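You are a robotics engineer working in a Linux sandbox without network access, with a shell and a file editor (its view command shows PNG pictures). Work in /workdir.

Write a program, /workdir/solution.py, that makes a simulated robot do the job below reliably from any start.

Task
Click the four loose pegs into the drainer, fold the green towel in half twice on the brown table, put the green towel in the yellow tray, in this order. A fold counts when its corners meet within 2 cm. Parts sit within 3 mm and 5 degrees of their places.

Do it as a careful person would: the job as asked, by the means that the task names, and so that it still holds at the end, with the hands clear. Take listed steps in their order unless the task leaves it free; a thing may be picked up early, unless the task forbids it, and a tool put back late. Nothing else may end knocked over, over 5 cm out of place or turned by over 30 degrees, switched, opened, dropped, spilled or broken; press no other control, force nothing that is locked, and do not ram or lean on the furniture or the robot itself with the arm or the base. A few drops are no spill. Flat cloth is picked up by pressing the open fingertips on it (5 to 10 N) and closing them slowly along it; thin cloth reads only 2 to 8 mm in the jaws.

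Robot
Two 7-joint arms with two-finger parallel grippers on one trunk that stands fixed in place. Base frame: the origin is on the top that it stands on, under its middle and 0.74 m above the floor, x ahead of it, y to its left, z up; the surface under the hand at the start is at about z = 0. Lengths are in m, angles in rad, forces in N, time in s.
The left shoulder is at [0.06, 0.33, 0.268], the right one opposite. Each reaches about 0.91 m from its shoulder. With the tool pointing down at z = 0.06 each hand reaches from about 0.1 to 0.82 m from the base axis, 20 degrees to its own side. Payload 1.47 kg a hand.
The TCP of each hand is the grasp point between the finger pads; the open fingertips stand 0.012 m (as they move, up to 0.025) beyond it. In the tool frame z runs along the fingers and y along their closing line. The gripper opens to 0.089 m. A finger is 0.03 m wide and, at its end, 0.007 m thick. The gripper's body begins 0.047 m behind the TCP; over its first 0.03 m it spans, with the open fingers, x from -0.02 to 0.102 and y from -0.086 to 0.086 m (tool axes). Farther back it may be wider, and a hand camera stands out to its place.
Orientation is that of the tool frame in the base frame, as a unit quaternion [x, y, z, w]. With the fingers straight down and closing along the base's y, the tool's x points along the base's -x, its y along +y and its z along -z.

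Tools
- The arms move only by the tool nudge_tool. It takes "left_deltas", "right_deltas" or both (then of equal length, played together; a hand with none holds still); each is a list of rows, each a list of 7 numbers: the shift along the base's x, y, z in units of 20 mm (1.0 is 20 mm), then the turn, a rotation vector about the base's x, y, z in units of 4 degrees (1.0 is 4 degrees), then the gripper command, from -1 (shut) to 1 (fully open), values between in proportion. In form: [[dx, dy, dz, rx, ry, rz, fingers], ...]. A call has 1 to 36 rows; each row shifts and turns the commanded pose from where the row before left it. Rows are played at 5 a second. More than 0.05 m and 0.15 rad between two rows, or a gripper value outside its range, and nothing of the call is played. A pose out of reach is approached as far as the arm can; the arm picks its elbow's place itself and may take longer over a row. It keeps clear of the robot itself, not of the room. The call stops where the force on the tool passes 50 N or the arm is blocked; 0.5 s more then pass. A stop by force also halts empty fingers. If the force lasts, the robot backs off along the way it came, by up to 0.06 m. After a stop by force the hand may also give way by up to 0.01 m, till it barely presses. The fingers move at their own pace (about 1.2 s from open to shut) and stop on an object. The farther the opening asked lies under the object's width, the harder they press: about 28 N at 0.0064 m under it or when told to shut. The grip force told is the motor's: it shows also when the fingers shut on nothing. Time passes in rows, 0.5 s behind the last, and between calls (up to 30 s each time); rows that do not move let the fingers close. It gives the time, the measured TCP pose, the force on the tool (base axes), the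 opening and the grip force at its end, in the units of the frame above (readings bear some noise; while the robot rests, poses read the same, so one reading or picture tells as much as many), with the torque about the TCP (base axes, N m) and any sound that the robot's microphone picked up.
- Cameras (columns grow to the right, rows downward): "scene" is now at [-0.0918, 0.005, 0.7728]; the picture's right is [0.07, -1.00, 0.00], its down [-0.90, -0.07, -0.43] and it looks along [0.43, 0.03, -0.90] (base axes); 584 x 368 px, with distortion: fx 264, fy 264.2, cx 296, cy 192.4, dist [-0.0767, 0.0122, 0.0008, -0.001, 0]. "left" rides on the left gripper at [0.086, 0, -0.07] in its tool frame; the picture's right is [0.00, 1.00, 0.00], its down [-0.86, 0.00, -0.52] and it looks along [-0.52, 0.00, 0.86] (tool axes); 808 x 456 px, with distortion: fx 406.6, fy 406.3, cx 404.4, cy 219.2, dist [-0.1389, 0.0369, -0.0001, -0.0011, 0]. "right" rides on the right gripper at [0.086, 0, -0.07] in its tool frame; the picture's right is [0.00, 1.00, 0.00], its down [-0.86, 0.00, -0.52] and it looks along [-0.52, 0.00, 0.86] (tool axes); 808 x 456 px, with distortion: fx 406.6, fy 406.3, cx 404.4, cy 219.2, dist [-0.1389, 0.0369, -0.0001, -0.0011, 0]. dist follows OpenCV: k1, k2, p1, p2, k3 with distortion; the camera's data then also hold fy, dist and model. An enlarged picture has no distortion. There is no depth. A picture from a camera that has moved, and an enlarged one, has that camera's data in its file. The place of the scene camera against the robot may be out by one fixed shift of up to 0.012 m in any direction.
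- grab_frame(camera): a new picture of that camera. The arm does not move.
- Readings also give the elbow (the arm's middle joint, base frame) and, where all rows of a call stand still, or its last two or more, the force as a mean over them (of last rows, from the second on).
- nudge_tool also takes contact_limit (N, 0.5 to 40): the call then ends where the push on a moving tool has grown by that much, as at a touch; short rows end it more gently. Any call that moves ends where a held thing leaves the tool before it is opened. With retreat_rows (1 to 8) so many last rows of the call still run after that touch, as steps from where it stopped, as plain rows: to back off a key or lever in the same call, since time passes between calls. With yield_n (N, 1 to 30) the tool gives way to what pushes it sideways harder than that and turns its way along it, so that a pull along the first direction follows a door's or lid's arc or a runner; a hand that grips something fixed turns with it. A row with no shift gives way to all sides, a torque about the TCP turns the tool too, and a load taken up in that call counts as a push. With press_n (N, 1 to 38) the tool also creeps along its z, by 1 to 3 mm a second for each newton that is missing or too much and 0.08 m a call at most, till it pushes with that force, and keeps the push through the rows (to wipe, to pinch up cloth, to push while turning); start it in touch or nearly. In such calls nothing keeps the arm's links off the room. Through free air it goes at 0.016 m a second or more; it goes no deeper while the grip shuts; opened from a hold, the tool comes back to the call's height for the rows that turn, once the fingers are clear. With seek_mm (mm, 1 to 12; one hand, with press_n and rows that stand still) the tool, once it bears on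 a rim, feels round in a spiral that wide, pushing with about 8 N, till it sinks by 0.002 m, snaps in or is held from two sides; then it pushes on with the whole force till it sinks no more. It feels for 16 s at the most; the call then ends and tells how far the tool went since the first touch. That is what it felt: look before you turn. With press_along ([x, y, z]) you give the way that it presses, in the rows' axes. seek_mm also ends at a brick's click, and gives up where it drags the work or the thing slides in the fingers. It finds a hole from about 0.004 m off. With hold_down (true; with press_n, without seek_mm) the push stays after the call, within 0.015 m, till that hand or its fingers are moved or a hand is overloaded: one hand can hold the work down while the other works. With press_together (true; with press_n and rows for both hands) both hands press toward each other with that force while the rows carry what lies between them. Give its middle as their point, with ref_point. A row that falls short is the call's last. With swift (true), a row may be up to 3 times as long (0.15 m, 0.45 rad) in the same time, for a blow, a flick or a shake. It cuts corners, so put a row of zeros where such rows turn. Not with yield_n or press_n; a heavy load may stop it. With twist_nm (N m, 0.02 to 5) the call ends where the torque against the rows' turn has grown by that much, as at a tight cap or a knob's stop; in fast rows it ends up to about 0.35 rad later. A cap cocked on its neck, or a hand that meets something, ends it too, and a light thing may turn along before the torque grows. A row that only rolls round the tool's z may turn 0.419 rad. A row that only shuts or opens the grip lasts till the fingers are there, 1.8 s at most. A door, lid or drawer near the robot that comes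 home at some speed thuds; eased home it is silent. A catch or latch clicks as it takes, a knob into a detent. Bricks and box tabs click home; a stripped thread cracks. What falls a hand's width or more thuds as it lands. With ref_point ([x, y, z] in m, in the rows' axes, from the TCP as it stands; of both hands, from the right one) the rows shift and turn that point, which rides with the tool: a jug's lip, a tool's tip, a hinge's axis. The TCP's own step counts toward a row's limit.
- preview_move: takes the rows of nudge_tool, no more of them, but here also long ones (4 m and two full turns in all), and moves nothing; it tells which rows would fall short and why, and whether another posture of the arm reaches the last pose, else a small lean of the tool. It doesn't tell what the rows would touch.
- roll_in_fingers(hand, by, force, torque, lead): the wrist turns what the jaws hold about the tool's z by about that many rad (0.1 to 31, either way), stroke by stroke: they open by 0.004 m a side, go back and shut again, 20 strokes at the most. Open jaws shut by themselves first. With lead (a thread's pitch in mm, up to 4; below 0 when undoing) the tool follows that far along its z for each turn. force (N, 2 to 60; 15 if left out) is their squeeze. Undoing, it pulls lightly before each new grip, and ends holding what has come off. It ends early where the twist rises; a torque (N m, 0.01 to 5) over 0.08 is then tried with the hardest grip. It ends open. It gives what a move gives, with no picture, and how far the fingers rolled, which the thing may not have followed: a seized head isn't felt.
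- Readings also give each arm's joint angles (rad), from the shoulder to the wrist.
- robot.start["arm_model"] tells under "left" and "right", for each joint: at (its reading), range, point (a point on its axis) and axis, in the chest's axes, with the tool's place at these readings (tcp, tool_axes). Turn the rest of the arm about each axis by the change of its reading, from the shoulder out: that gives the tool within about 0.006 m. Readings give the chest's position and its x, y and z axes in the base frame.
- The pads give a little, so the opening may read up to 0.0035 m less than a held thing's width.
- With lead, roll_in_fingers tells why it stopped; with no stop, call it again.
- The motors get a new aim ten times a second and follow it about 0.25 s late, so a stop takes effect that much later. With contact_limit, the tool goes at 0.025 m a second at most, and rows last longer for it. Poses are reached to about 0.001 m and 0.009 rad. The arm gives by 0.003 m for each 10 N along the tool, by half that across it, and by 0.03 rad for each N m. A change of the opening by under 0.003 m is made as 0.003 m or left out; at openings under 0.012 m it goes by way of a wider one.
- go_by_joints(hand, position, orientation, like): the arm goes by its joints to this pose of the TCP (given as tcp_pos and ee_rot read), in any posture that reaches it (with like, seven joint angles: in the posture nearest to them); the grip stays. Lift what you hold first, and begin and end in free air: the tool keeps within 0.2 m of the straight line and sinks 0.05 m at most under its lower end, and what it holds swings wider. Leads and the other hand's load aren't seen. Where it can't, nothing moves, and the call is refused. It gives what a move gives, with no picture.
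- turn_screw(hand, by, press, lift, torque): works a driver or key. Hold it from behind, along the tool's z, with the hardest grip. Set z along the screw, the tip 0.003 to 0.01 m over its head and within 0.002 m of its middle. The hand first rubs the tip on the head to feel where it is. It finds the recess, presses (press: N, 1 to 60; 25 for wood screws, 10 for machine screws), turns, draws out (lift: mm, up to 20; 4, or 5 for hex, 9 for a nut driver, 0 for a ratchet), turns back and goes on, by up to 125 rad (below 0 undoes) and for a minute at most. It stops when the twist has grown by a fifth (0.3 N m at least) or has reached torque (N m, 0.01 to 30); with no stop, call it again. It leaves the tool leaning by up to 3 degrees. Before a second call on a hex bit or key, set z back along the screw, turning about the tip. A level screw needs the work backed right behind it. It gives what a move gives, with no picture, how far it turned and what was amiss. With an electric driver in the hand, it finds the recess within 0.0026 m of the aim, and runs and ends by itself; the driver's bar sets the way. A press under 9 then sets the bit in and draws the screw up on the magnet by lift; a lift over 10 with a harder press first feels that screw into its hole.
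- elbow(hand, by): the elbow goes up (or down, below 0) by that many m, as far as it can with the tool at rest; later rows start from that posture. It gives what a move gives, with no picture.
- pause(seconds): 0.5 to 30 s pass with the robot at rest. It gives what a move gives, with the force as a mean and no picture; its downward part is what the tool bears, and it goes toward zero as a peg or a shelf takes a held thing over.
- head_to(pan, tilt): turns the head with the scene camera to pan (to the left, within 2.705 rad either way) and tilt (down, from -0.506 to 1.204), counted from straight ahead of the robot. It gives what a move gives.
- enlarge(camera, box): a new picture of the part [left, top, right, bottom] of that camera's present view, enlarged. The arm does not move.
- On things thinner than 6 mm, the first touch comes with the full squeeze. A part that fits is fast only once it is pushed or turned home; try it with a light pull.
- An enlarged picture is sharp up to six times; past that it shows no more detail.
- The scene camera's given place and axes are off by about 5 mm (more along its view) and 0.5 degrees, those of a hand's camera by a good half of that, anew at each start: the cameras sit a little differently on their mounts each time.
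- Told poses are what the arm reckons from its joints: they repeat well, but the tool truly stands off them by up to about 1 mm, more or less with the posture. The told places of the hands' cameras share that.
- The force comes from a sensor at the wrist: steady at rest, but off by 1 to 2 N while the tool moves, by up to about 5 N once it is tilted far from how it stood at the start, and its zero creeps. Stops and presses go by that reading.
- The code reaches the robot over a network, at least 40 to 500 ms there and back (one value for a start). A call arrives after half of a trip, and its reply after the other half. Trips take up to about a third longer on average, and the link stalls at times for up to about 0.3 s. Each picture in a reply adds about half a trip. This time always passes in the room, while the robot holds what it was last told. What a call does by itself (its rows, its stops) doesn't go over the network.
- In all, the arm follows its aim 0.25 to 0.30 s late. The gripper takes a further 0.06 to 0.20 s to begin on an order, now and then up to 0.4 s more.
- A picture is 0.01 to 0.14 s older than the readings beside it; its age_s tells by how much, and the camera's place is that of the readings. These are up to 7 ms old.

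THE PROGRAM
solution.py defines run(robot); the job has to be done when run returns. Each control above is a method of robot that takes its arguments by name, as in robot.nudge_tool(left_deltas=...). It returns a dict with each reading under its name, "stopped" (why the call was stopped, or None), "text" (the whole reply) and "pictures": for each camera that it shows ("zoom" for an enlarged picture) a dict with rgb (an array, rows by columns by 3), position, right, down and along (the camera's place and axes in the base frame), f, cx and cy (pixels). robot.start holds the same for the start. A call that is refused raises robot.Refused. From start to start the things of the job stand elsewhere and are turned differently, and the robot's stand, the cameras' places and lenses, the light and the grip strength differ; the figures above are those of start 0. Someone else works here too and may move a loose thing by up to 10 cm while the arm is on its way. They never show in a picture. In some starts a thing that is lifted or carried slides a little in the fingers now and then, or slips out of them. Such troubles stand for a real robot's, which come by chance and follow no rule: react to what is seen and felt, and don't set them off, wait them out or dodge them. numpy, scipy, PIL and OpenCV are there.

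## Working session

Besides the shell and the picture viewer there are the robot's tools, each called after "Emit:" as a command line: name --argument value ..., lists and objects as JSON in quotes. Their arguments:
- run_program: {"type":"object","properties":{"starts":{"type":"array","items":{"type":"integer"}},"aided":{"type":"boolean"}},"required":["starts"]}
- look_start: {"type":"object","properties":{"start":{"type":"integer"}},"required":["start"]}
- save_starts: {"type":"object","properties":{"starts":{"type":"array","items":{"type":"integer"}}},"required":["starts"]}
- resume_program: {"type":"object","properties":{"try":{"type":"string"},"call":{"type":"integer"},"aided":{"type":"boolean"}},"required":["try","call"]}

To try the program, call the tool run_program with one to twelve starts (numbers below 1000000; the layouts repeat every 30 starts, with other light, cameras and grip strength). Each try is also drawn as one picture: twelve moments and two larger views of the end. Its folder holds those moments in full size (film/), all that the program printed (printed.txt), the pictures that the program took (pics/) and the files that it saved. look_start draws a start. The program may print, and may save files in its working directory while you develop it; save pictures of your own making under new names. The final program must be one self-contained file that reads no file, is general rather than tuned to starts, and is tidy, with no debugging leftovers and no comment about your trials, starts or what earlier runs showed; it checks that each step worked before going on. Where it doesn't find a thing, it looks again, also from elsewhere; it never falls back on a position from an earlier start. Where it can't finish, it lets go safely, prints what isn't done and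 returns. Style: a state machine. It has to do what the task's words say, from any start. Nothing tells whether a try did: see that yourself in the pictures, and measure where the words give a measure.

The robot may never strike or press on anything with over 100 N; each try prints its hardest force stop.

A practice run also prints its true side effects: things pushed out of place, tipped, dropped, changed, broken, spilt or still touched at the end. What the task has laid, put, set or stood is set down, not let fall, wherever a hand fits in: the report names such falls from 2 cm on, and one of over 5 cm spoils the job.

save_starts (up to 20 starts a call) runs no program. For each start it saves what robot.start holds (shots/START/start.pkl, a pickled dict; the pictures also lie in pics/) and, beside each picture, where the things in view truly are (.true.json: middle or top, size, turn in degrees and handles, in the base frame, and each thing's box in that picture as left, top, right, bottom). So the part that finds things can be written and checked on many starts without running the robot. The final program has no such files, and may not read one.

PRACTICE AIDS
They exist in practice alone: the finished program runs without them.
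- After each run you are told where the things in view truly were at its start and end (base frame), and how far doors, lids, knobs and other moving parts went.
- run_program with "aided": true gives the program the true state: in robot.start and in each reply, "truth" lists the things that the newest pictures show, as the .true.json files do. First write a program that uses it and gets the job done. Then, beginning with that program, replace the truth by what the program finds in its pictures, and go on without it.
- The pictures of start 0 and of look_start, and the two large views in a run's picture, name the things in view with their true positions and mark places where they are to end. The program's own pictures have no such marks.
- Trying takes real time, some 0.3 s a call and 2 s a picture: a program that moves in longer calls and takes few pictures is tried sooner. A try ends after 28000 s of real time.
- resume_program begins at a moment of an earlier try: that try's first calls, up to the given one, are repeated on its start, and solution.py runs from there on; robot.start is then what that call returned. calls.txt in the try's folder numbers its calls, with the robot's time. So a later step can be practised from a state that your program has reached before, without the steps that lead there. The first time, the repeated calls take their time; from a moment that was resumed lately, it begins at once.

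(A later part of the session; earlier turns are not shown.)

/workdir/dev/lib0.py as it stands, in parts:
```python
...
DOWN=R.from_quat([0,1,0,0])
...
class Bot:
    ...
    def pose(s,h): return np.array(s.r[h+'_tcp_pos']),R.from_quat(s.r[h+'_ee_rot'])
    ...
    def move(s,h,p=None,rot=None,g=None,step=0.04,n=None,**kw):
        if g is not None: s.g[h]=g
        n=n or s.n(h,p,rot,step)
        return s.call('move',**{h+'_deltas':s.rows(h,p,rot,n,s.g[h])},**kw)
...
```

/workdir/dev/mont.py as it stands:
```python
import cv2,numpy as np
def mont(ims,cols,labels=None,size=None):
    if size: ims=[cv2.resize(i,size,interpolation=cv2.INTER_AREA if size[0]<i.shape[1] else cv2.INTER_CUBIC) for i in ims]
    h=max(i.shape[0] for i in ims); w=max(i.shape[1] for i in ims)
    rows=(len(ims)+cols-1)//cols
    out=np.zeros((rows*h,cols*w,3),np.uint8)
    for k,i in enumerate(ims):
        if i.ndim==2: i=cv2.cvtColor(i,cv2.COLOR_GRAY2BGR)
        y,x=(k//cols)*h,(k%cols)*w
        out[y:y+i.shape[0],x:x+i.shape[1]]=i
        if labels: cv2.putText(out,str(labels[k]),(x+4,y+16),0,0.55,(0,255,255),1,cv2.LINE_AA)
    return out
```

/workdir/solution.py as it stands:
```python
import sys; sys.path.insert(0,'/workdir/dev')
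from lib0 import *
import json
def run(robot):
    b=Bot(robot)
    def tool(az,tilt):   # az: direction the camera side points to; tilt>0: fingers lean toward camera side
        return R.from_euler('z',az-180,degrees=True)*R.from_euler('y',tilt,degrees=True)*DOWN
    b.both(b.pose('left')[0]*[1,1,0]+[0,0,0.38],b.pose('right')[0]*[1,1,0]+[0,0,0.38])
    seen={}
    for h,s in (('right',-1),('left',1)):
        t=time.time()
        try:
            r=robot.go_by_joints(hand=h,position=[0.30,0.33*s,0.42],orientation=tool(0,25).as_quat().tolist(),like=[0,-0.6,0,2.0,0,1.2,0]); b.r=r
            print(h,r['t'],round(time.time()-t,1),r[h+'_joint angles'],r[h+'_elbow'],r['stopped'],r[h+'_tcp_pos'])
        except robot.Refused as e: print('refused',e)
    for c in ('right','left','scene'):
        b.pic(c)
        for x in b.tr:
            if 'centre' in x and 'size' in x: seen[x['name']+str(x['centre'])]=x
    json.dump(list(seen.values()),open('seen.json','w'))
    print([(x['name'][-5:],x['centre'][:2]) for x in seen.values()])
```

Emit:
run_program --starts '[5,8]' --aided true

```text
start 5: the program ran to its end; ended at 10 s after 6 calls; force stops 0; side effects: none; picture: runs/012_start5/film.png
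truly, at the start (base frame, m): drainer peg middle [0.024, 0.204, 0.061], turned -99.0 degrees; drainer peg middle [0.073, 0.196, 0.061], turned -99.0 degrees; drainer peg middle [0.015, 0.155, 0.061], turned -99.0 degrees; drainer peg middle [0.065, 0.147, 0.061], turned -99.0 degrees; green towel middle [0.206, 0.015, 0.023], its own corners [[0.101, 0.026, 0.001], [0.182, -0.026, 0.001], [0.337, 0.004, 0.001], [0.233, -0.034, 0.02]], 20% lying open; brown table top [0.285, 0.02, 0.0], turned 90.0 degrees; yellow tray top [0.292, -0.316, 0.004], turned 80.0 degrees; glassware drainer middle [0.225, 0.305, 0.064], turned -90.0 degrees
truly, at the end (base frame, m): drainer peg middle [0.024, 0.204, 0.061], turned -99.0 degrees; drainer peg middle [0.073, 0.196, 0.061], turned -99.0 degrees; drainer peg middle [0.015, 0.155, 0.061], turned -99.0 degrees; drainer peg middle [0.065, 0.147, 0.061], turned -99.0 degrees; green towel middle [0.206, 0.015, 0.023], its own corners [[0.101, 0.026, 0.001], [0.182, -0.026, 0.001], [0.337, 0.004, 0.001], [0.233, -0.034, 0.02]], 20% lying open; brown table top [0.285, 0.02, 0.0], turned 90.0 degrees; yellow tray top [0.292, -0.316, 0.004], turned 80.0 degrees; glassware drainer middle [0.225, 0.305, 0.064], turned -90.0 degrees; yellow tray middle [0.292, -0.316, 0.011], turned -100.0 degrees
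t=0.9 real=1.3 both stop=None | left p=[0.3519, 0.5138, 0.3799] F=[-0.1, 0.0, 0.0] w=0.0887 gf=0.0 | right p=[0.3886, 0.0471, 0.3791] F=[0.3, -0.1, -0.4] w=0.0887 gf=0.0 
right 4.5 5.4 [0.0, -1.122, -0.003, 2.414, 0.002, 1.412, -0.002] [-0.1809, -0.3299, 0.4419] None [0.3002, -0.3304, 0.4199]
left 8.4 6.8 [0.002, -1.119, -0.002, 2.41, -0.002, 1.415, 0.002] [-0.181, 0.331, 0.4429] None [0.3002, 0.33, 0.4203]
[('r peg', [0.024, 0.204]), ('r peg', [0.073, 0.196]), ('r peg', [0.015, 0.155]), ('r peg', [0.065, 0.147]), ('ainer', [0.225, 0.305]), (' tray', [0.292, -0.316])]

start 8: the program ran to its end; ended at 9 s after 6 calls; force stops 0; side effects: none; picture: runs/012_start8/film.png
truly, at the start (base frame, m): drainer peg middle [0.408, -0.569, 0.061], turned 83.0 degrees; drainer peg middle [0.358, -0.562, 0.061], turned 83.0 degrees; drainer peg middle [0.414, -0.519, 0.061], turned 83.0 degrees; drainer peg middle [0.365, -0.513, 0.061], turned 83.0 degrees; green towel middle [0.254, -0.255, 0.021], its own corners [[0.357, -0.202, 0.001], [0.262, -0.198, 0.001], [0.147, -0.242, 0.001], [0.205, -0.242, 0.038]], 19% lying open; brown table top [0.115, -0.27, 0.0], turned -90.0 degrees; yellow tray top [0.248, 0.058, 0.004], turned -93.0 degrees; glassware drainer middle [0.175, -0.555, 0.064], turned 90.0 degrees; peg block middle [0.386, -0.541, 0.01], turned 83.0 degrees; yellow tray middle [0.248, 0.058, 0.011], turned 87.0 degrees
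truly, at the end (base frame, m): drainer peg middle [0.408, -0.569, 0.061], turned 83.0 degrees; drainer peg middle [0.358, -0.562, 0.061], turned 83.0 degrees; drainer peg middle [0.414, -0.519, 0.061], turned 83.0 degrees; drainer peg middle [0.365, -0.513, 0.061], turned 83.0 degrees; green towel middle [0.254, -0.255, 0.021], its own corners [[0.357, -0.202, 0.001], [0.262, -0.198, 0.001], [0.147, -0.242, 0.001], [0.205, -0.242, 0.038]], 19% lying open; brown table top [0.115, -0.27, 0.0], turned -90.0 degrees; yellow tray top [0.248, 0.058, 0.004], turned -93.0 degrees
t=1.3 real=1.7 both stop=None | left p=[0.5112, -0.0046, 0.3796] F=[-0.5, -0.2, -0.8] w=0.0888 gf=0.0 | right p=[0.1868, -0.7097, 0.3801] F=[0.7, 0.2, 0.1] w=0.0888 gf=0.1 
right 4.4 3.8 [0.003, -1.124, 0.0, 2.416, -0.002, 1.412, 0.0] [-0.182, -0.331, 0.4419] None [0.2998, -0.3295, 0.4201]
left 8.1 5.1 [-0.002, -1.119, -0.002, 2.412, 0.002, 1.414, -0.003] [-0.1811, 0.3299, 0.4431] None [0.3004, 0.33, 0.4195]
[('r peg', [0.408, -0.569]), ('r peg', [0.358, -0.562]), ('r peg', [0.414, -0.519]), ('r peg', [0.365, -0.513])]
```

```bash
cd /workdir; ls -d runs/*| tail -2; for d in $(ls -d runs/*| tail -2); do stat -c '%y %n' $d/solution.py $d/printed.txt $d/film.png; done; cd dev; python -c "
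from mont import *
import glob
fs=[]
for d in sorted(glob.glob('../runs/*'))[-2:]: fs+=sorted(glob.glob(d+'/pics/*.png'))[3:]
cv2.imwrite('../view/a.png',mont([cv2.imread(f) for f in fs],3,size=(640,370)))"
```

```text
runs/012_start5
runs/012_start8
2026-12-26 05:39:06.918618417 +0000 runs/012_start5/solution.py
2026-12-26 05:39:26.043477436 +0000 runs/012_start5/printed.txt
1970-01-01 00:00:00.000000000 +0000 runs/012_start5/film.png
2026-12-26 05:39:07.854406556 +0000 runs/012_start8/solution.py
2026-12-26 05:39:23.586071898 +0000 runs/012_start8/printed.txt
1970-01-01 00:00:00.000000000 +0000 runs/012_start8/film.png
```

View /workdir/view/a.png

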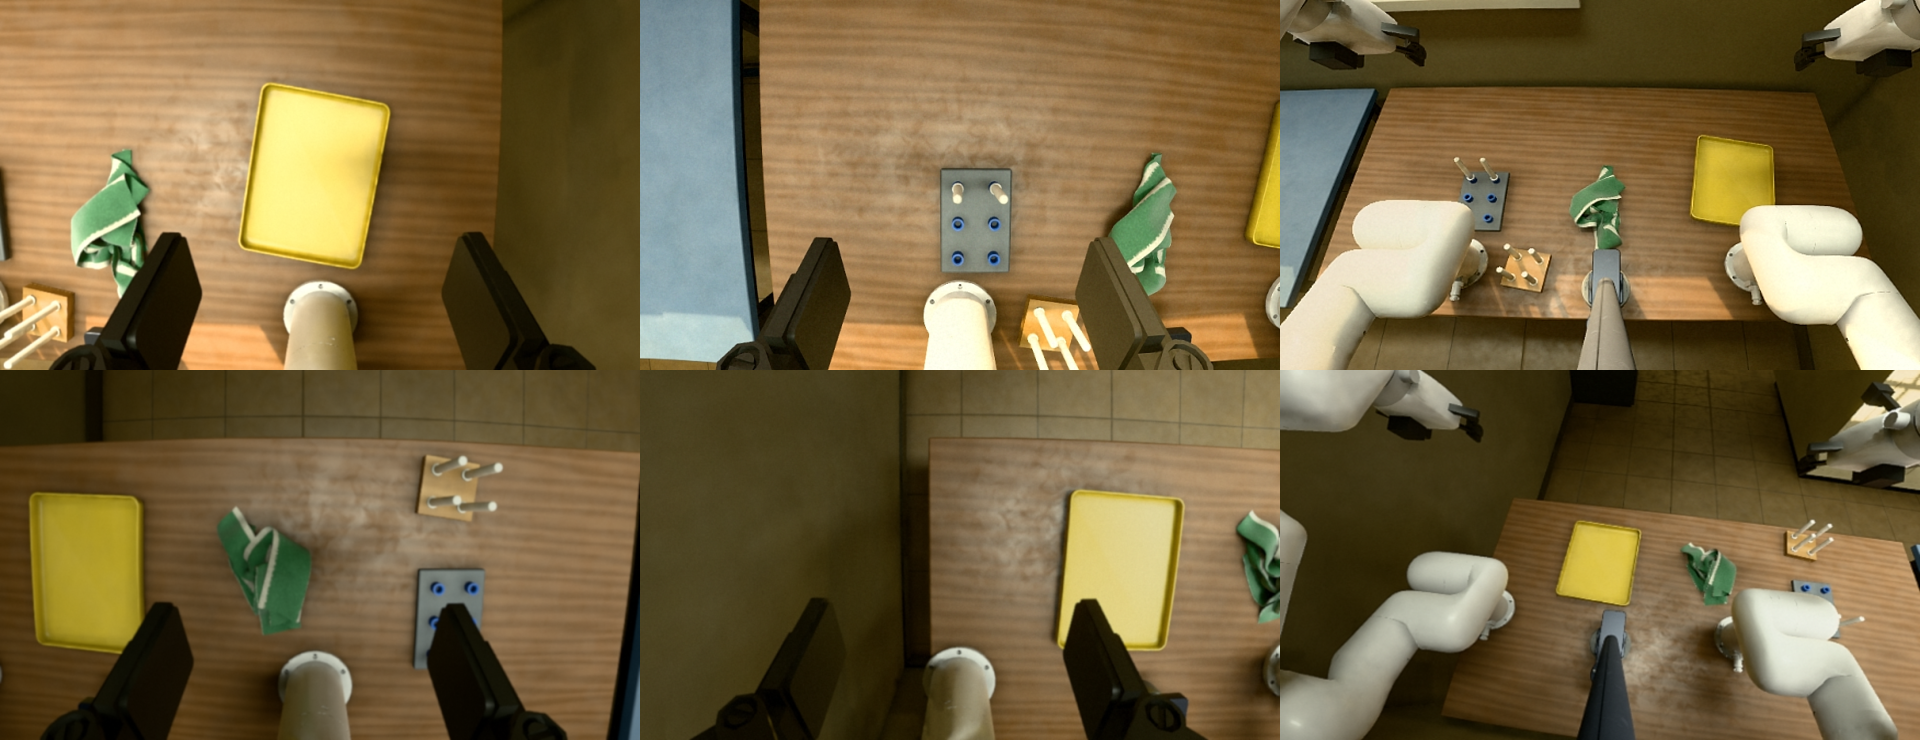

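```bash
cd /workdir
cat > solution.py <<'E'
import sys; sys.path.insert(0,'/workdir/dev')
from lib0 import *
import json,re
def run(robot):
    b=Bot(robot)
    def tool(az,tilt):
        return R.from_euler('z',az-180,degrees=True)*R.from_euler('y',tilt,degrees=True)*DOWN
    b.r=robot.go_by_joints(hand='right',position=[0.35,-0.4,0.3],orientation=tool(0,0).as_quat().tolist(),like=[0,-0.6,0,2.0,0,1.2,0])
    b.r=robot.go_by_joints(hand='left',position=[0.3,0.15,0.22],orientation=tool(-35,0).as_quat().tolist(),like=[0.6,-0.6,0,2.0,0,1.2,0])
    h='left'; log=[]
    def prev(way):
        rows=[]; p,az,tl=b.pose(h)[0],-35,0
        for q,a,t in way:
            n=int(max(1,np.ceil(abs(a-az)/60)))
            for k in range(1,n+1):
                r0=tool(az+(a-az)*(k-1)/n,tl+(t-tl)*(k-1)/n); r1=tool(az+(a-az)*k/n,tl+(t-tl)*k/n)
                rows.append(list((np.array(q)-p)/n/0.02)+list((r1*r0.inv()).as_rotvec()/np.radians(4))+[-0.3])
            p,az,tl=np.array(q),a,t
        r=robot.preview_move(**{h+'_deltas':[[float(v) for v in x] for x in rows]})
        return r['text']
    for name,p in (('sock',[0.17,0.335,0.11]),('peg',[0.073,0.196,0.10]),('peg2',[0.015,0.155,0.10])):
        rad=np.degrees(np.arctan2(p[1]-0.33,p[0]-0.06))
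        for tilt,rels in ((0,(0,90,-90)),(-15,(0,)),(-30,(0,)),(25,(120,-120,150,-150)),(45,(120,-120,90,-90))):
            for rel in rels:
                t=time.time()
                up=np.array(p)+[0,0,0.12]
                out=np.array([0.06+0.25*np.cos(np.radians(rad*0.7)),0.33+0.25*np.sin(np.radians(rad*0.7)),0.22])
                txt=prev([(out,rad+rel,tilt),(up,rad+rel,tilt),(p,rad+rel,tilt)])
                print(name,tilt,rel,round(time.time()-t,1),txt.replace('left hand would fall short: ','').replace(' (1 is at the shoulder)','')[-230:].replace('\n',' // '))
E
```

```text
(no output)
```

Emit:
run_program --starts '[5]'

```text
start 5: the program ran to its end; ended at 20 s after 41 calls; force stops 0; side effects: none; picture: runs/013_start5/film.png
truly, at the start (base frame, m): drainer peg middle [0.024, 0.204, 0.061], turned -99.0 degrees; drainer peg middle [0.073, 0.196, 0.061], turned -99.0 degrees; drainer peg middle [0.015, 0.155, 0.061], turned -99.0 degrees; drainer peg middle [0.065, 0.147, 0.061], turned -99.0 degrees; green towel middle [0.206, 0.015, 0.023], its own corners [[0.101, 0.026, 0.001], [0.182, -0.026, 0.001], [0.337, 0.004, 0.001], [0.233, -0.034, 0.02]], 20% lying open; brown table top [0.285, 0.02, 0.0], turned 90.0 degrees; yellow tray top [0.292, -0.316, 0.004], turned 80.0 degrees; glassware drainer middle [0.225, 0.305, 0.064], turned -90.0 degrees
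truly, at the end (base frame, m): drainer peg middle [0.024, 0.204, 0.061], turned -99.0 degrees; drainer peg middle [0.073, 0.196, 0.061], turned -99.0 degrees; drainer peg middle [0.015, 0.155, 0.061], turned -99.0 degrees; drainer peg middle [0.065, 0.147, 0.061], turned -99.0 degrees; green towel middle [0.206, 0.015, 0.023], its own corners [[0.101, 0.026, 0.001], [0.182, -0.026, 0.001], [0.337, 0.004, 0.001], [0.233, -0.034, 0.02]], 20% lying open; brown table top [0.285, 0.02, 0.0], turned 90.0 degrees; yellow tray top [0.292, -0.316, 0.004], turned 80.0 degrees; glassware drainer middle [0.225, 0.305, 0.064], turned -90.0 degrees; yellow tray middle [0.292, -0.316, 0.011], turned -100.0 degrees; peg block middle [0.044, 0.175, 0.01], turned -99.0 degrees
; short by 0.006 m and 0.0 rad; no clear posture reaches the last pose from here)
sock 45 90 1.4 row 4, 5 (row 4: the arm would meet the robot's body; short by 0.035 m and 0.0 rad; no clear posture reaches the last pose from here)
sock 45 -90 1.0 row 2, 3 (row 2: the arm would meet the robot's body; short by 0.041 m and 0.0 rad; no clear posture reaches the last pose from here)
peg 0 0 0.9 row 3 (row 3: joint 2, 4 at its end; short by 0.006 m and 0.0 rad; another posture of the arm reaches the last pose)
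peg 0 90 0.8 row 2, 3 (row 2: the arm would meet the robot's body; short by 0.024 m and 0.0 rad; no clear posture reaches the last pose from here; it does with the tool turned by [0.262, 0.017, 0.0] rad about the base axes)
peg 0 -90 1.2 row 4, 5 (row 4: the arm would meet the robot's body; short by 0.019 m and 0.0 rad; no clear posture reaches the last pose from here; it does with the tool turned by [0.262, 0.017, 0.0] rad about the base axes)
peg -15 0 1.4 every row is in reach
peg -30 0 0.4 every row is in reach
peg 25 120 0.8 every row is in reach
peg 25 -120 0.4 every row is in reach
peg 25 150 1.1 every row is in reach
peg 25 -150 0.5 every row is in reach
peg 45 120 1.1 every row is in reach
peg 45 -120 0.3 every row is in reach
peg 45 90 1.0 row 2, 3 (row 2: the arm would meet the robot's body; short by 0.01 m and 0.0 rad; no clear posture reaches the last pose from here; it does with the tool turned by [0.192, 0.017, 0.192] rad about the base axes)
peg 45 -90 1.6 row 4, 5 (row 4: the arm would meet the robot's body; short by 0.006 m and 0.0 rad; no clear posture reaches the last pose from here; it does with the tool turned by [-0.017, 0.262, 0.0] rad about the base axes)
peg2 0 0 1.6 every row is in reach
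peg2 0 90 1.0 every row is in reach
peg2 0 -90 1.5 every row is in reach
peg2 -15 0 0.7 every row is in reach
peg2 -30 0 1.7 row 4 (row 4: the arm would meet the robot's body; short by 0.03 m and 0.0 rad; no clear posture reaches the last pose from here; it does with the tool turned by [-0.052, -0.227, -0.122] rad about the base axes)
peg2 25 120 1.4 every row is in reach
peg2 25 -120 1.1 every row is in reach
peg2 25 150 0.6 every row is in reach
peg2 25 -150 0.4 every row is in reach
peg2 45 120 1.1 row 2, 3 (row 2: the arm would meet the robot's body; short by 0.13 m and 0.017 rad; another posture of the arm reaches the last pose)
peg2 45 -120 0.5 every row is in reach
peg2 45 90 1.3 every row is in reach
peg2 45 -90 0.5 every row is in reach
```

```bash
cd /workdir; d=$(ls -d runs/* | tail -1); cat $d/printed.txt | head -22 | cut -c1-260
```

```text
sock 0 0 1.5 row 3 (row 3: the arm would meet the robot's body; short by 0.112 m and 0.0 rad; no clear posture reaches the last pose from here; it does with the tool turned by [-0.192, 0.175, 0.0] rad about the base axes)
sock 0 90 1.3 row 4, 5 (row 4: the arm would meet the robot's body; short by 0.035 m and 0.0 rad; no clear posture reaches the last pose from here)
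sock 0 -90 1.5 row 2, 3 (row 2: the arm would meet the robot's body; short by 0.042 m and 0.0 rad; no clear posture reaches the last pose from here)
sock -15 0 0.3 every row is in reach
sock -30 0 0.4 every row is in reach
sock 25 120 1.4 row 4, 5 (row 4: the arm would meet the robot's body; short by 0.012 m and 0.0 rad; no clear posture reaches the last pose from here)
sock 25 -120 1.2 row 3, 4 (row 3: the arm would meet the robot's body; short by 0.013 m and 0.0 rad; no clear posture reaches the last pose from here)
sock 25 150 1.4 row 6 (row 6: the arm would meet the robot's body; short by 0.095 m and 0.0 rad; no clear posture reaches the last pose from here; it does with the tool turned by [-0.209, 0.105, 0.105] rad about the base axes)
sock 25 -150 1.8 row 4 (row 4: the arm would meet the robot's body; short by 0.09 m and 0.0 rad; no clear posture reaches the last pose from here; it does with the tool turned by [-0.14, 0.227, 0.0] rad about the base axes)
sock 45 120 1.6 row 5 (row 5: the arm would meet the robot's body; short by 0.119 m and 0.0 rad; no clear posture reaches the last pose from here; it does with the tool turned by [-0.192, 0.314, 0.367] rad about the base axes)
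sock 45 -120 1.1 row 3, 4 (row 3: the arm would meet the robot's body; short by 0.006 m and 0.0 rad; no clear posture reaches the last pose from here)
sock 45 90 1.4 row 4, 5 (row 4: the arm would meet the robot's body; short by 0.035 m and 0.0 rad; no clear posture reaches the last pose from here)
sock 45 -90 1.0 row 2, 3 (row 2: the arm would meet the robot's body; short by 0.041 m and 0.0 rad; no clear posture reaches the last pose from here)
peg 0 0 0.9 row 3 (row 3: joint 2, 4 at its end; short by 0.006 m and 0.0 rad; another posture of the arm reaches the last pose)
peg 0 90 0.8 row 2, 3 (row 2: the arm would meet the robot's body; short by 0.024 m and 0.0 rad; no clear posture reaches the last pose from here; it does with the tool turned by [0.262, 0.017, 0.0] rad about the base axes)
peg 0 -90 1.2 row 4, 5 (row 4: the arm would meet the robot's body; short by 0.019 m and 0.0 rad; no clear posture reaches the last pose from here; it does with the tool turned by [0.262, 0.017, 0.0] rad about the base axes)
peg -15 0 1.4 every row is in reach
peg -30 0 0.4 every row is in reach
peg 25 120 0.8 every row is in reach
peg 25 -120 0.4 every row is in reach
peg 25 150 1.1 every row is in reach
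peg 25 -150 0.5 every row is in reach
```

```bash
cd /workdir
mkdir -p src; cat > src/00_head.py <<'E'
"""Click four pegs into the drainer, spread and fold the towel twice, and lay it in the tray."""
import itertools
from collections import namedtuple

import cv2
import numpy as np
from scipy import ndimage, optimize
from scipy.spatial.transform import Rotation

# ---------------------------------------------------------------- the robot (m, rad)
HANDS = ("left", "right")
SIDE = {"left": 1.0, "right": -1.0}
OTHER = {"left": "right", "right": "left"}
BASE = {hand: np.array([0.06, 0.33 * SIDE[hand]]) for hand in HANDS}
SHOULDER_Z, UPPER_ARM, FOREARM = 0.268, 0.2977, 0.3512
WRIST_BACK, WRIST_ASIDE = 0.247, 0.076
MAX_OPENING = 0.089
ROW_SHIFT, ROW_TURN, MAX_ROWS = 0.02, np.radians(4.0), 36
UP = np.array([0.0, 0.0, 1.0])


class Setback(Exception):
    """A step did not work; the state machine looks again and decides how to go on."""


def wrap(angle):
    return (angle + np.pi) % (2 * np.pi) - np.pi


def unit(vector):
    vector = np.asarray(vector, float)
    return vector / max(np.linalg.norm(vector), 1e-9)


def heading(vector):
    return np.arctan2(vector[1], vector[0])


def direction(angle):
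    return np.array([np.cos(angle), np.sin(angle)])


def across(vector):
    return np.array([-vector[1], vector[0]])


def at(xy, z):
    return np.array([xy[0], xy[1], z], float)


def distance(a, b):
    return float(np.linalg.norm(np.asarray(a, float) - np.asarray(b, float)))
E
cat > src/10_camera.py <<'E'
# ---------------------------------------------------------------- cameras
class View:
    """A picture with its camera's geometry; mount is a correction in the camera's own axes."""

    def __init__(self, picture, mount=None):
        self.rgb = np.ascontiguousarray(picture["rgb"], np.uint8)
        self.axes = np.array([picture[key] for key in ("right", "down", "along")], float)
        self.position = np.array(picture["position"], float)
        if mount is not None:
            self.position = self.position + mount[:3] @ self.axes
            self.axes = Rotation.from_rotvec(mount[3:]).as_matrix().T @ self.axes
        self.focal = np.array([picture["f"], picture.get("fy", picture["f"])], float)
        self.centre = np.array([picture["cx"], picture["cy"]], float)
        self.dist = np.array(picture.get("dist", np.zeros(5)), float)
        self.size = np.array(self.rgb.shape[1::-1])

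    def _distort(self, xy):
        k1, k2, p1, p2, k3 = self.dist
        x, y = xy[..., 0], xy[..., 1]
        r2 = np.minimum(x * x + y * y, 3.0)
        gain = 1 + r2 * (k1 + r2 * (k2 + r2 * k3))
        return np.stack([x * gain + 2 * p1 * x * y + p2 * (r2 + 2 * x * x),
                         y * gain + p1 * (r2 + 2 * y * y) + 2 * p2 * x * y], -1)

    def project_local(self, local):
        depth = np.maximum(local[..., 2:], 1e-4)
        return self._distort(local[..., :2] / depth) * self.focal + self.centre

    def project(self, points):
        return self.project_local((np.asarray(points, float) - self.position) @ self.axes.T)

    def rays(self, pixels):
        seen = (np.asarray(pixels, float) - self.centre) / self.focal
        xy = seen.copy()
        for _ in range(12):
            xy += seen - self._distort(xy)
        return np.concatenate([xy, np.ones_like(xy[..., :1])], -1) @ self.axes

    def on_level(self, pixels, z=0.0):
        """Where the pixels' rays meet the level z, as x and y."""
        rays = self.rays(pixels)
        return self.position[:2] + rays[..., :2] * (z - self.position[2]) / np.minimum(rays[..., 2:], -1e-3)

    def shows(self, pixels, margin=0.0):
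        return np.all((pixels >= margin) & (pixels <= self.size - 1 - margin), -1)

    def sample(self, image, points, outside=0.0):
        return sample(image, self.project(points), outside)


def sample(image, pixels, outside=0.0):
    """Bilinear values of an image at any array of pixels."""
    flat = np.clip(pixels, -1e4, 1e4).reshape(-1, 2).astype(np.float32)
    count = len(flat)
    flat = np.resize(flat, (-(-count // 1024), 1024, 2))
    values = cv2.remap(image, flat, None, cv2.INTER_LINEAR, borderValue=(outside,) * 4)
    return values.reshape((-1,) + image.shape[2:])[:count].reshape(pixels.shape[:-1] + image.shape[2:])


class Grid:
    """A map of part of the table: columns run along x, rows along y."""

    def __init__(self, low, high, step):
        self.low, self.step = np.array(low, float), step
        counts = np.ceil((np.array(high) - self.low) / step).astype(int) + 1
        self.xy = self.low + step * np.stack(np.meshgrid(np.arange(counts[0]), np.arange(counts[1])), -1)
        self.shape = self.xy.shape[:2]

    def level(self, z):
        return np.concatenate([self.xy, np.full(self.shape + (1,), z)], -1)

    def cell(self, xy):
        return (np.asarray(xy, float) - self.low) / self.step

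    def place(self, cell):
        return self.low + self.step * np.asarray(cell, float)
E
cat > src/20_motion.py <<'E'
# ---------------------------------------------------------------- moving the arms
Pose = namedtuple("Pose", "p az tilt", defaults=(0.0,))
Pose.__doc__ = "TCP place; az: where the hand's camera side points; tilt: lean of the fingers toward that side."


def tool_rotation(az, tilt=0.0):
    return Rotation.from_euler("yz", [np.pi + tilt, az - np.pi])


def radial(hand, point):
    """Direction from the arm's base to a point."""
    return heading(np.asarray(point)[:2] - BASE[hand])


def unwound(hand, pose):
    """The same pose, its azimuth counted so that the last joint never has to pass its stop."""
    outward = radial(hand, pose.p)
    return pose._replace(az=outward + wrap(pose.az - outward))


def blend(a, b, share):
    return Pose(*(x + (y - x) * share for x, y in zip(a, b)))


class Arms:
    """The robot's controls, with the newest readings kept."""

    def __init__(self, robot):
        self.robot = robot
        self.reading = robot.start
        self.mount = {}
        self.asked = {hand: 0.0 if self.reading[hand + "_grasp_force"] > 3 else self.opening(hand) for hand in HANDS}

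    def call(self, control, **arguments):
        try:
            reply = getattr(self.robot, control)(**arguments)
        except self.robot.Refused as refusal:
            raise Setback(f"{control} was refused: {refusal}") from None
        if "left_tcp_pos" in reply:
            self.reading = reply
        return reply

    # readings
    def place(self, hand):
        return np.array(self.reading[hand + "_tcp_pos"], float)

    def rotation(self, hand):
        return Rotation.from_quat(self.reading[hand + "_ee_rot"])

    def force(self, hand):
        return np.array(self.reading[hand + "_ft_force"], float)

    def opening(self, hand):
        return float(self.reading[hand + "_gripper_width"])

    def pose(self, hand):
        place, axes = self.place(hand), self.rotation(hand).as_matrix()
        wound = radial(hand, place) + SIDE[hand] * self.reading[hand + "_joint angles"][6]
        az = wound + wrap(heading(axes[:, 1]) + np.pi / 2 - wound)
        return Pose(place, az, np.arctan2(axes[:2, 2] @ direction(az), -axes[2, 2]))

    # pictures
    def picture(self, camera):
        return self.call("grab_frame", camera=camera)["pictures"][camera]

    def look(self, camera):
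        return View(self.picture(camera), self.mount.get(camera))

    def enlarge(self, camera, view, points, margin):
        """An enlarged picture of the part of the present view that holds the points."""
        pixels = view.project(points)
        low = np.clip(pixels.min(0) - margin, 0, view.size - 24)
        high = np.clip(pixels.max(0) + margin, low + 20, view.size - 1)
        reply = self.call("enlarge", camera=camera, box=[int(v) for v in (*low, *high)])
        return View(reply["pictures"]["zoom"], self.mount.get(camera))

    # moves
    def _rows(self, ways, step, openings):
        """Rows that take each hand through its poses, all hands in step."""
        tracks = {hand: [self.pose(hand)] for hand in ways}
        for stage in zip(*ways.values()):
            legs = {hand: (tracks[hand][-1], unwound(hand, pose)) for hand, pose in zip(ways, stage)}
            length = max(max(distance(a.p, b.p) / step, np.hypot(b.az - a.az, b.tilt - a.tilt) / (3.2 * step))
                         for a, b in legs.values())
            count = max(1, int(np.ceil(length - 0.02)))
            for hand, (a, b) in legs.items():
                tracks[hand] += [blend(a, b, k / count) for k in range(1, count + 1)]
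        rows = {}
        for hand, track in tracks.items():
            turns = [self.rotation(hand)] + [tool_rotation(pose.az, pose.tilt) for pose in track[1:]]
            fingers = self.fingers(openings.get(hand, self.asked[hand]))
            rows[hand] = [[*((b.p - a.p) / ROW_SHIFT), *((s * r.inv()).as_rotvec() / ROW_TURN), fingers]
                          for a, b, r, s in zip(track, track[1:], turns, turns[1:])]
        return rows

    @staticmethod
    def fingers(opening):
        return float(np.clip(2 * opening / MAX_OPENING - 1, -1, 1))

    def play(self, rows, **options):
        """Plays rows; tells whether they ended at a touch that was asked for."""
        for first in range(0, len(next(iter(rows.values()))), MAX_ROWS):
            part = {hand + "_deltas": np.array(part[first:first + MAX_ROWS], float).tolist()
                    for hand, part in rows.items()}
            reply = self.call("nudge_tool", **part, **options)
            if reply["stopped"]:
                if "as much as was asked" in reply["stopped"]:
                    return True
                raise Setback(reply["stopped"])
        return False

    def travel(self, ways, step=0.045, openings=None, slack=0.012, **options):
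        """Moves one or both hands through lists of poses; tells whether a touch ended the move."""
        rows = self._rows(ways, step, openings or {})
        self.asked.update(openings or {})
        touched = self.play(rows, **options)
        for hand, way in ways.items():
            if not touched and distance(self.place(hand), way[-1].p) > slack:
                raise Setback(f"the {hand} hand fell short of its aim")
        return touched

    def go(self, hand, *poses, opening=None, **options):
        return self.travel({hand: poses}, openings=None if opening is None else {hand: opening}, **options)

    def shifted(self, hand, shift):
        pose = self.pose(hand)
        return pose._replace(p=pose.p + np.asarray(shift, float))

    def grip(self, openings, rows=1, lead=0, **options):
        """Sets the jaws of one or both hands, over so many rows, after lead rows at rest."""
        self.play({hand: [[0] * 6 + [self.fingers(width)] for width in
                          [self.asked[hand]] * lead + list(np.linspace(self.asked[hand], opening, rows + 1)[1:])]
                   for hand, opening in openings.items()}, **options)
        self.asked.update(openings)

    def reachable(self, ways):
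        """Asks the robot whether the hands can go through these poses from where they are."""
        rows = self._rows(ways, 0.3, {})
        try:
            reply = self.call("preview_move", **{hand + "_deltas": np.array(part).tolist() for hand, part in rows.items()})
        except Setback:
            return False
        return "fall short" not in reply["text"]

    def take_posture(self, hand, pose):
        """Goes to a pose by the joints, into the posture with the elbow straight up."""
        outward = radial(hand, pose.p)
        like = [-SIDE[hand] * outward, -0.5, 0.0, 2.1, 0.0, 1.4, SIDE[hand] * wrap(pose.az - outward)]
        reply = self.call("go_by_joints", hand=hand, position=pose.p.tolist(),
                          orientation=tool_rotation(pose.az, pose.tilt).as_quat().tolist(), like=like)
        if reply["stopped"]:
            raise Setback(reply["stopped"])
E
cat > dev/build.py <<'E'
import glob,sys,os
# build.py [extra files...] : concatenates src/*.py (+ extras) into solution.py ; --only N keeps files with prefix < N
args=sys.argv[1:]; lim=100; out='/workdir/solution.py'
if args and args[0]=='--only': lim=int(args[1]); args=args[2:]
if args and args[0]=='--out': out=args[1]; args=args[2:]
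fs=[f for f in sorted(glob.glob('/workdir/src/*.py')) if int(os.path.basename(f)[:2])<lim]+args
open(out,'w').write('\n\n'.join(open(f).read().rstrip('\n')+'\n' for f in fs))
E
cat > dev/t_survey.py <<'E'
import pickle
def run(robot):
    A=Arms(robot); out={}; truth={}
    def note(r):
        for x in r.get('truth',[]): truth[x['name']+str(x.get('centre',''))]=x
    note(robot.start)
    for h in sorted(HANDS,key=lambda h:-abs(A.place(h)[1])):
        p=np.array([0.42,0.28*SIDE[h],0.38]); A.take_posture(h,Pose(p,0.0,np.radians(12)))
    A.call('head_to',pan=0.0,tilt=1.12)
    def grab(c,k):
        r=A.call('grab_frame',camera=c); note(r); out[k]=r['pictures'][c]
    for h in HANDS: grab(h,h+'_open')
    out['reading']={k:v for k,v in A.reading.items() if k!='pictures'}
    A.grip({h:0.0 for h in HANDS})
    for h in HANDS: grab(h,h+'_shut')
    grab('scene','scene')
    out['truth']=list(truth.values())
    pickle.dump(out,open('survey.pkl','wb'))
E
python dev/build.py dev/t_survey.py; python -c "
from solution import *
for az,t in ((0.3,0.2),(np.pi,0)):
    print(tool_rotation(az,t).as_matrix().round(2).T)"
```

```text
[[ 0.94  0.29  0.2 ]
 [ 0.3  -0.96 -0.  ]
 [ 0.19  0.06 -0.98]]
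[[-1.  0. -0.]
 [ 0.  1.  0.]
 [ 0.  0. -1.]]
```

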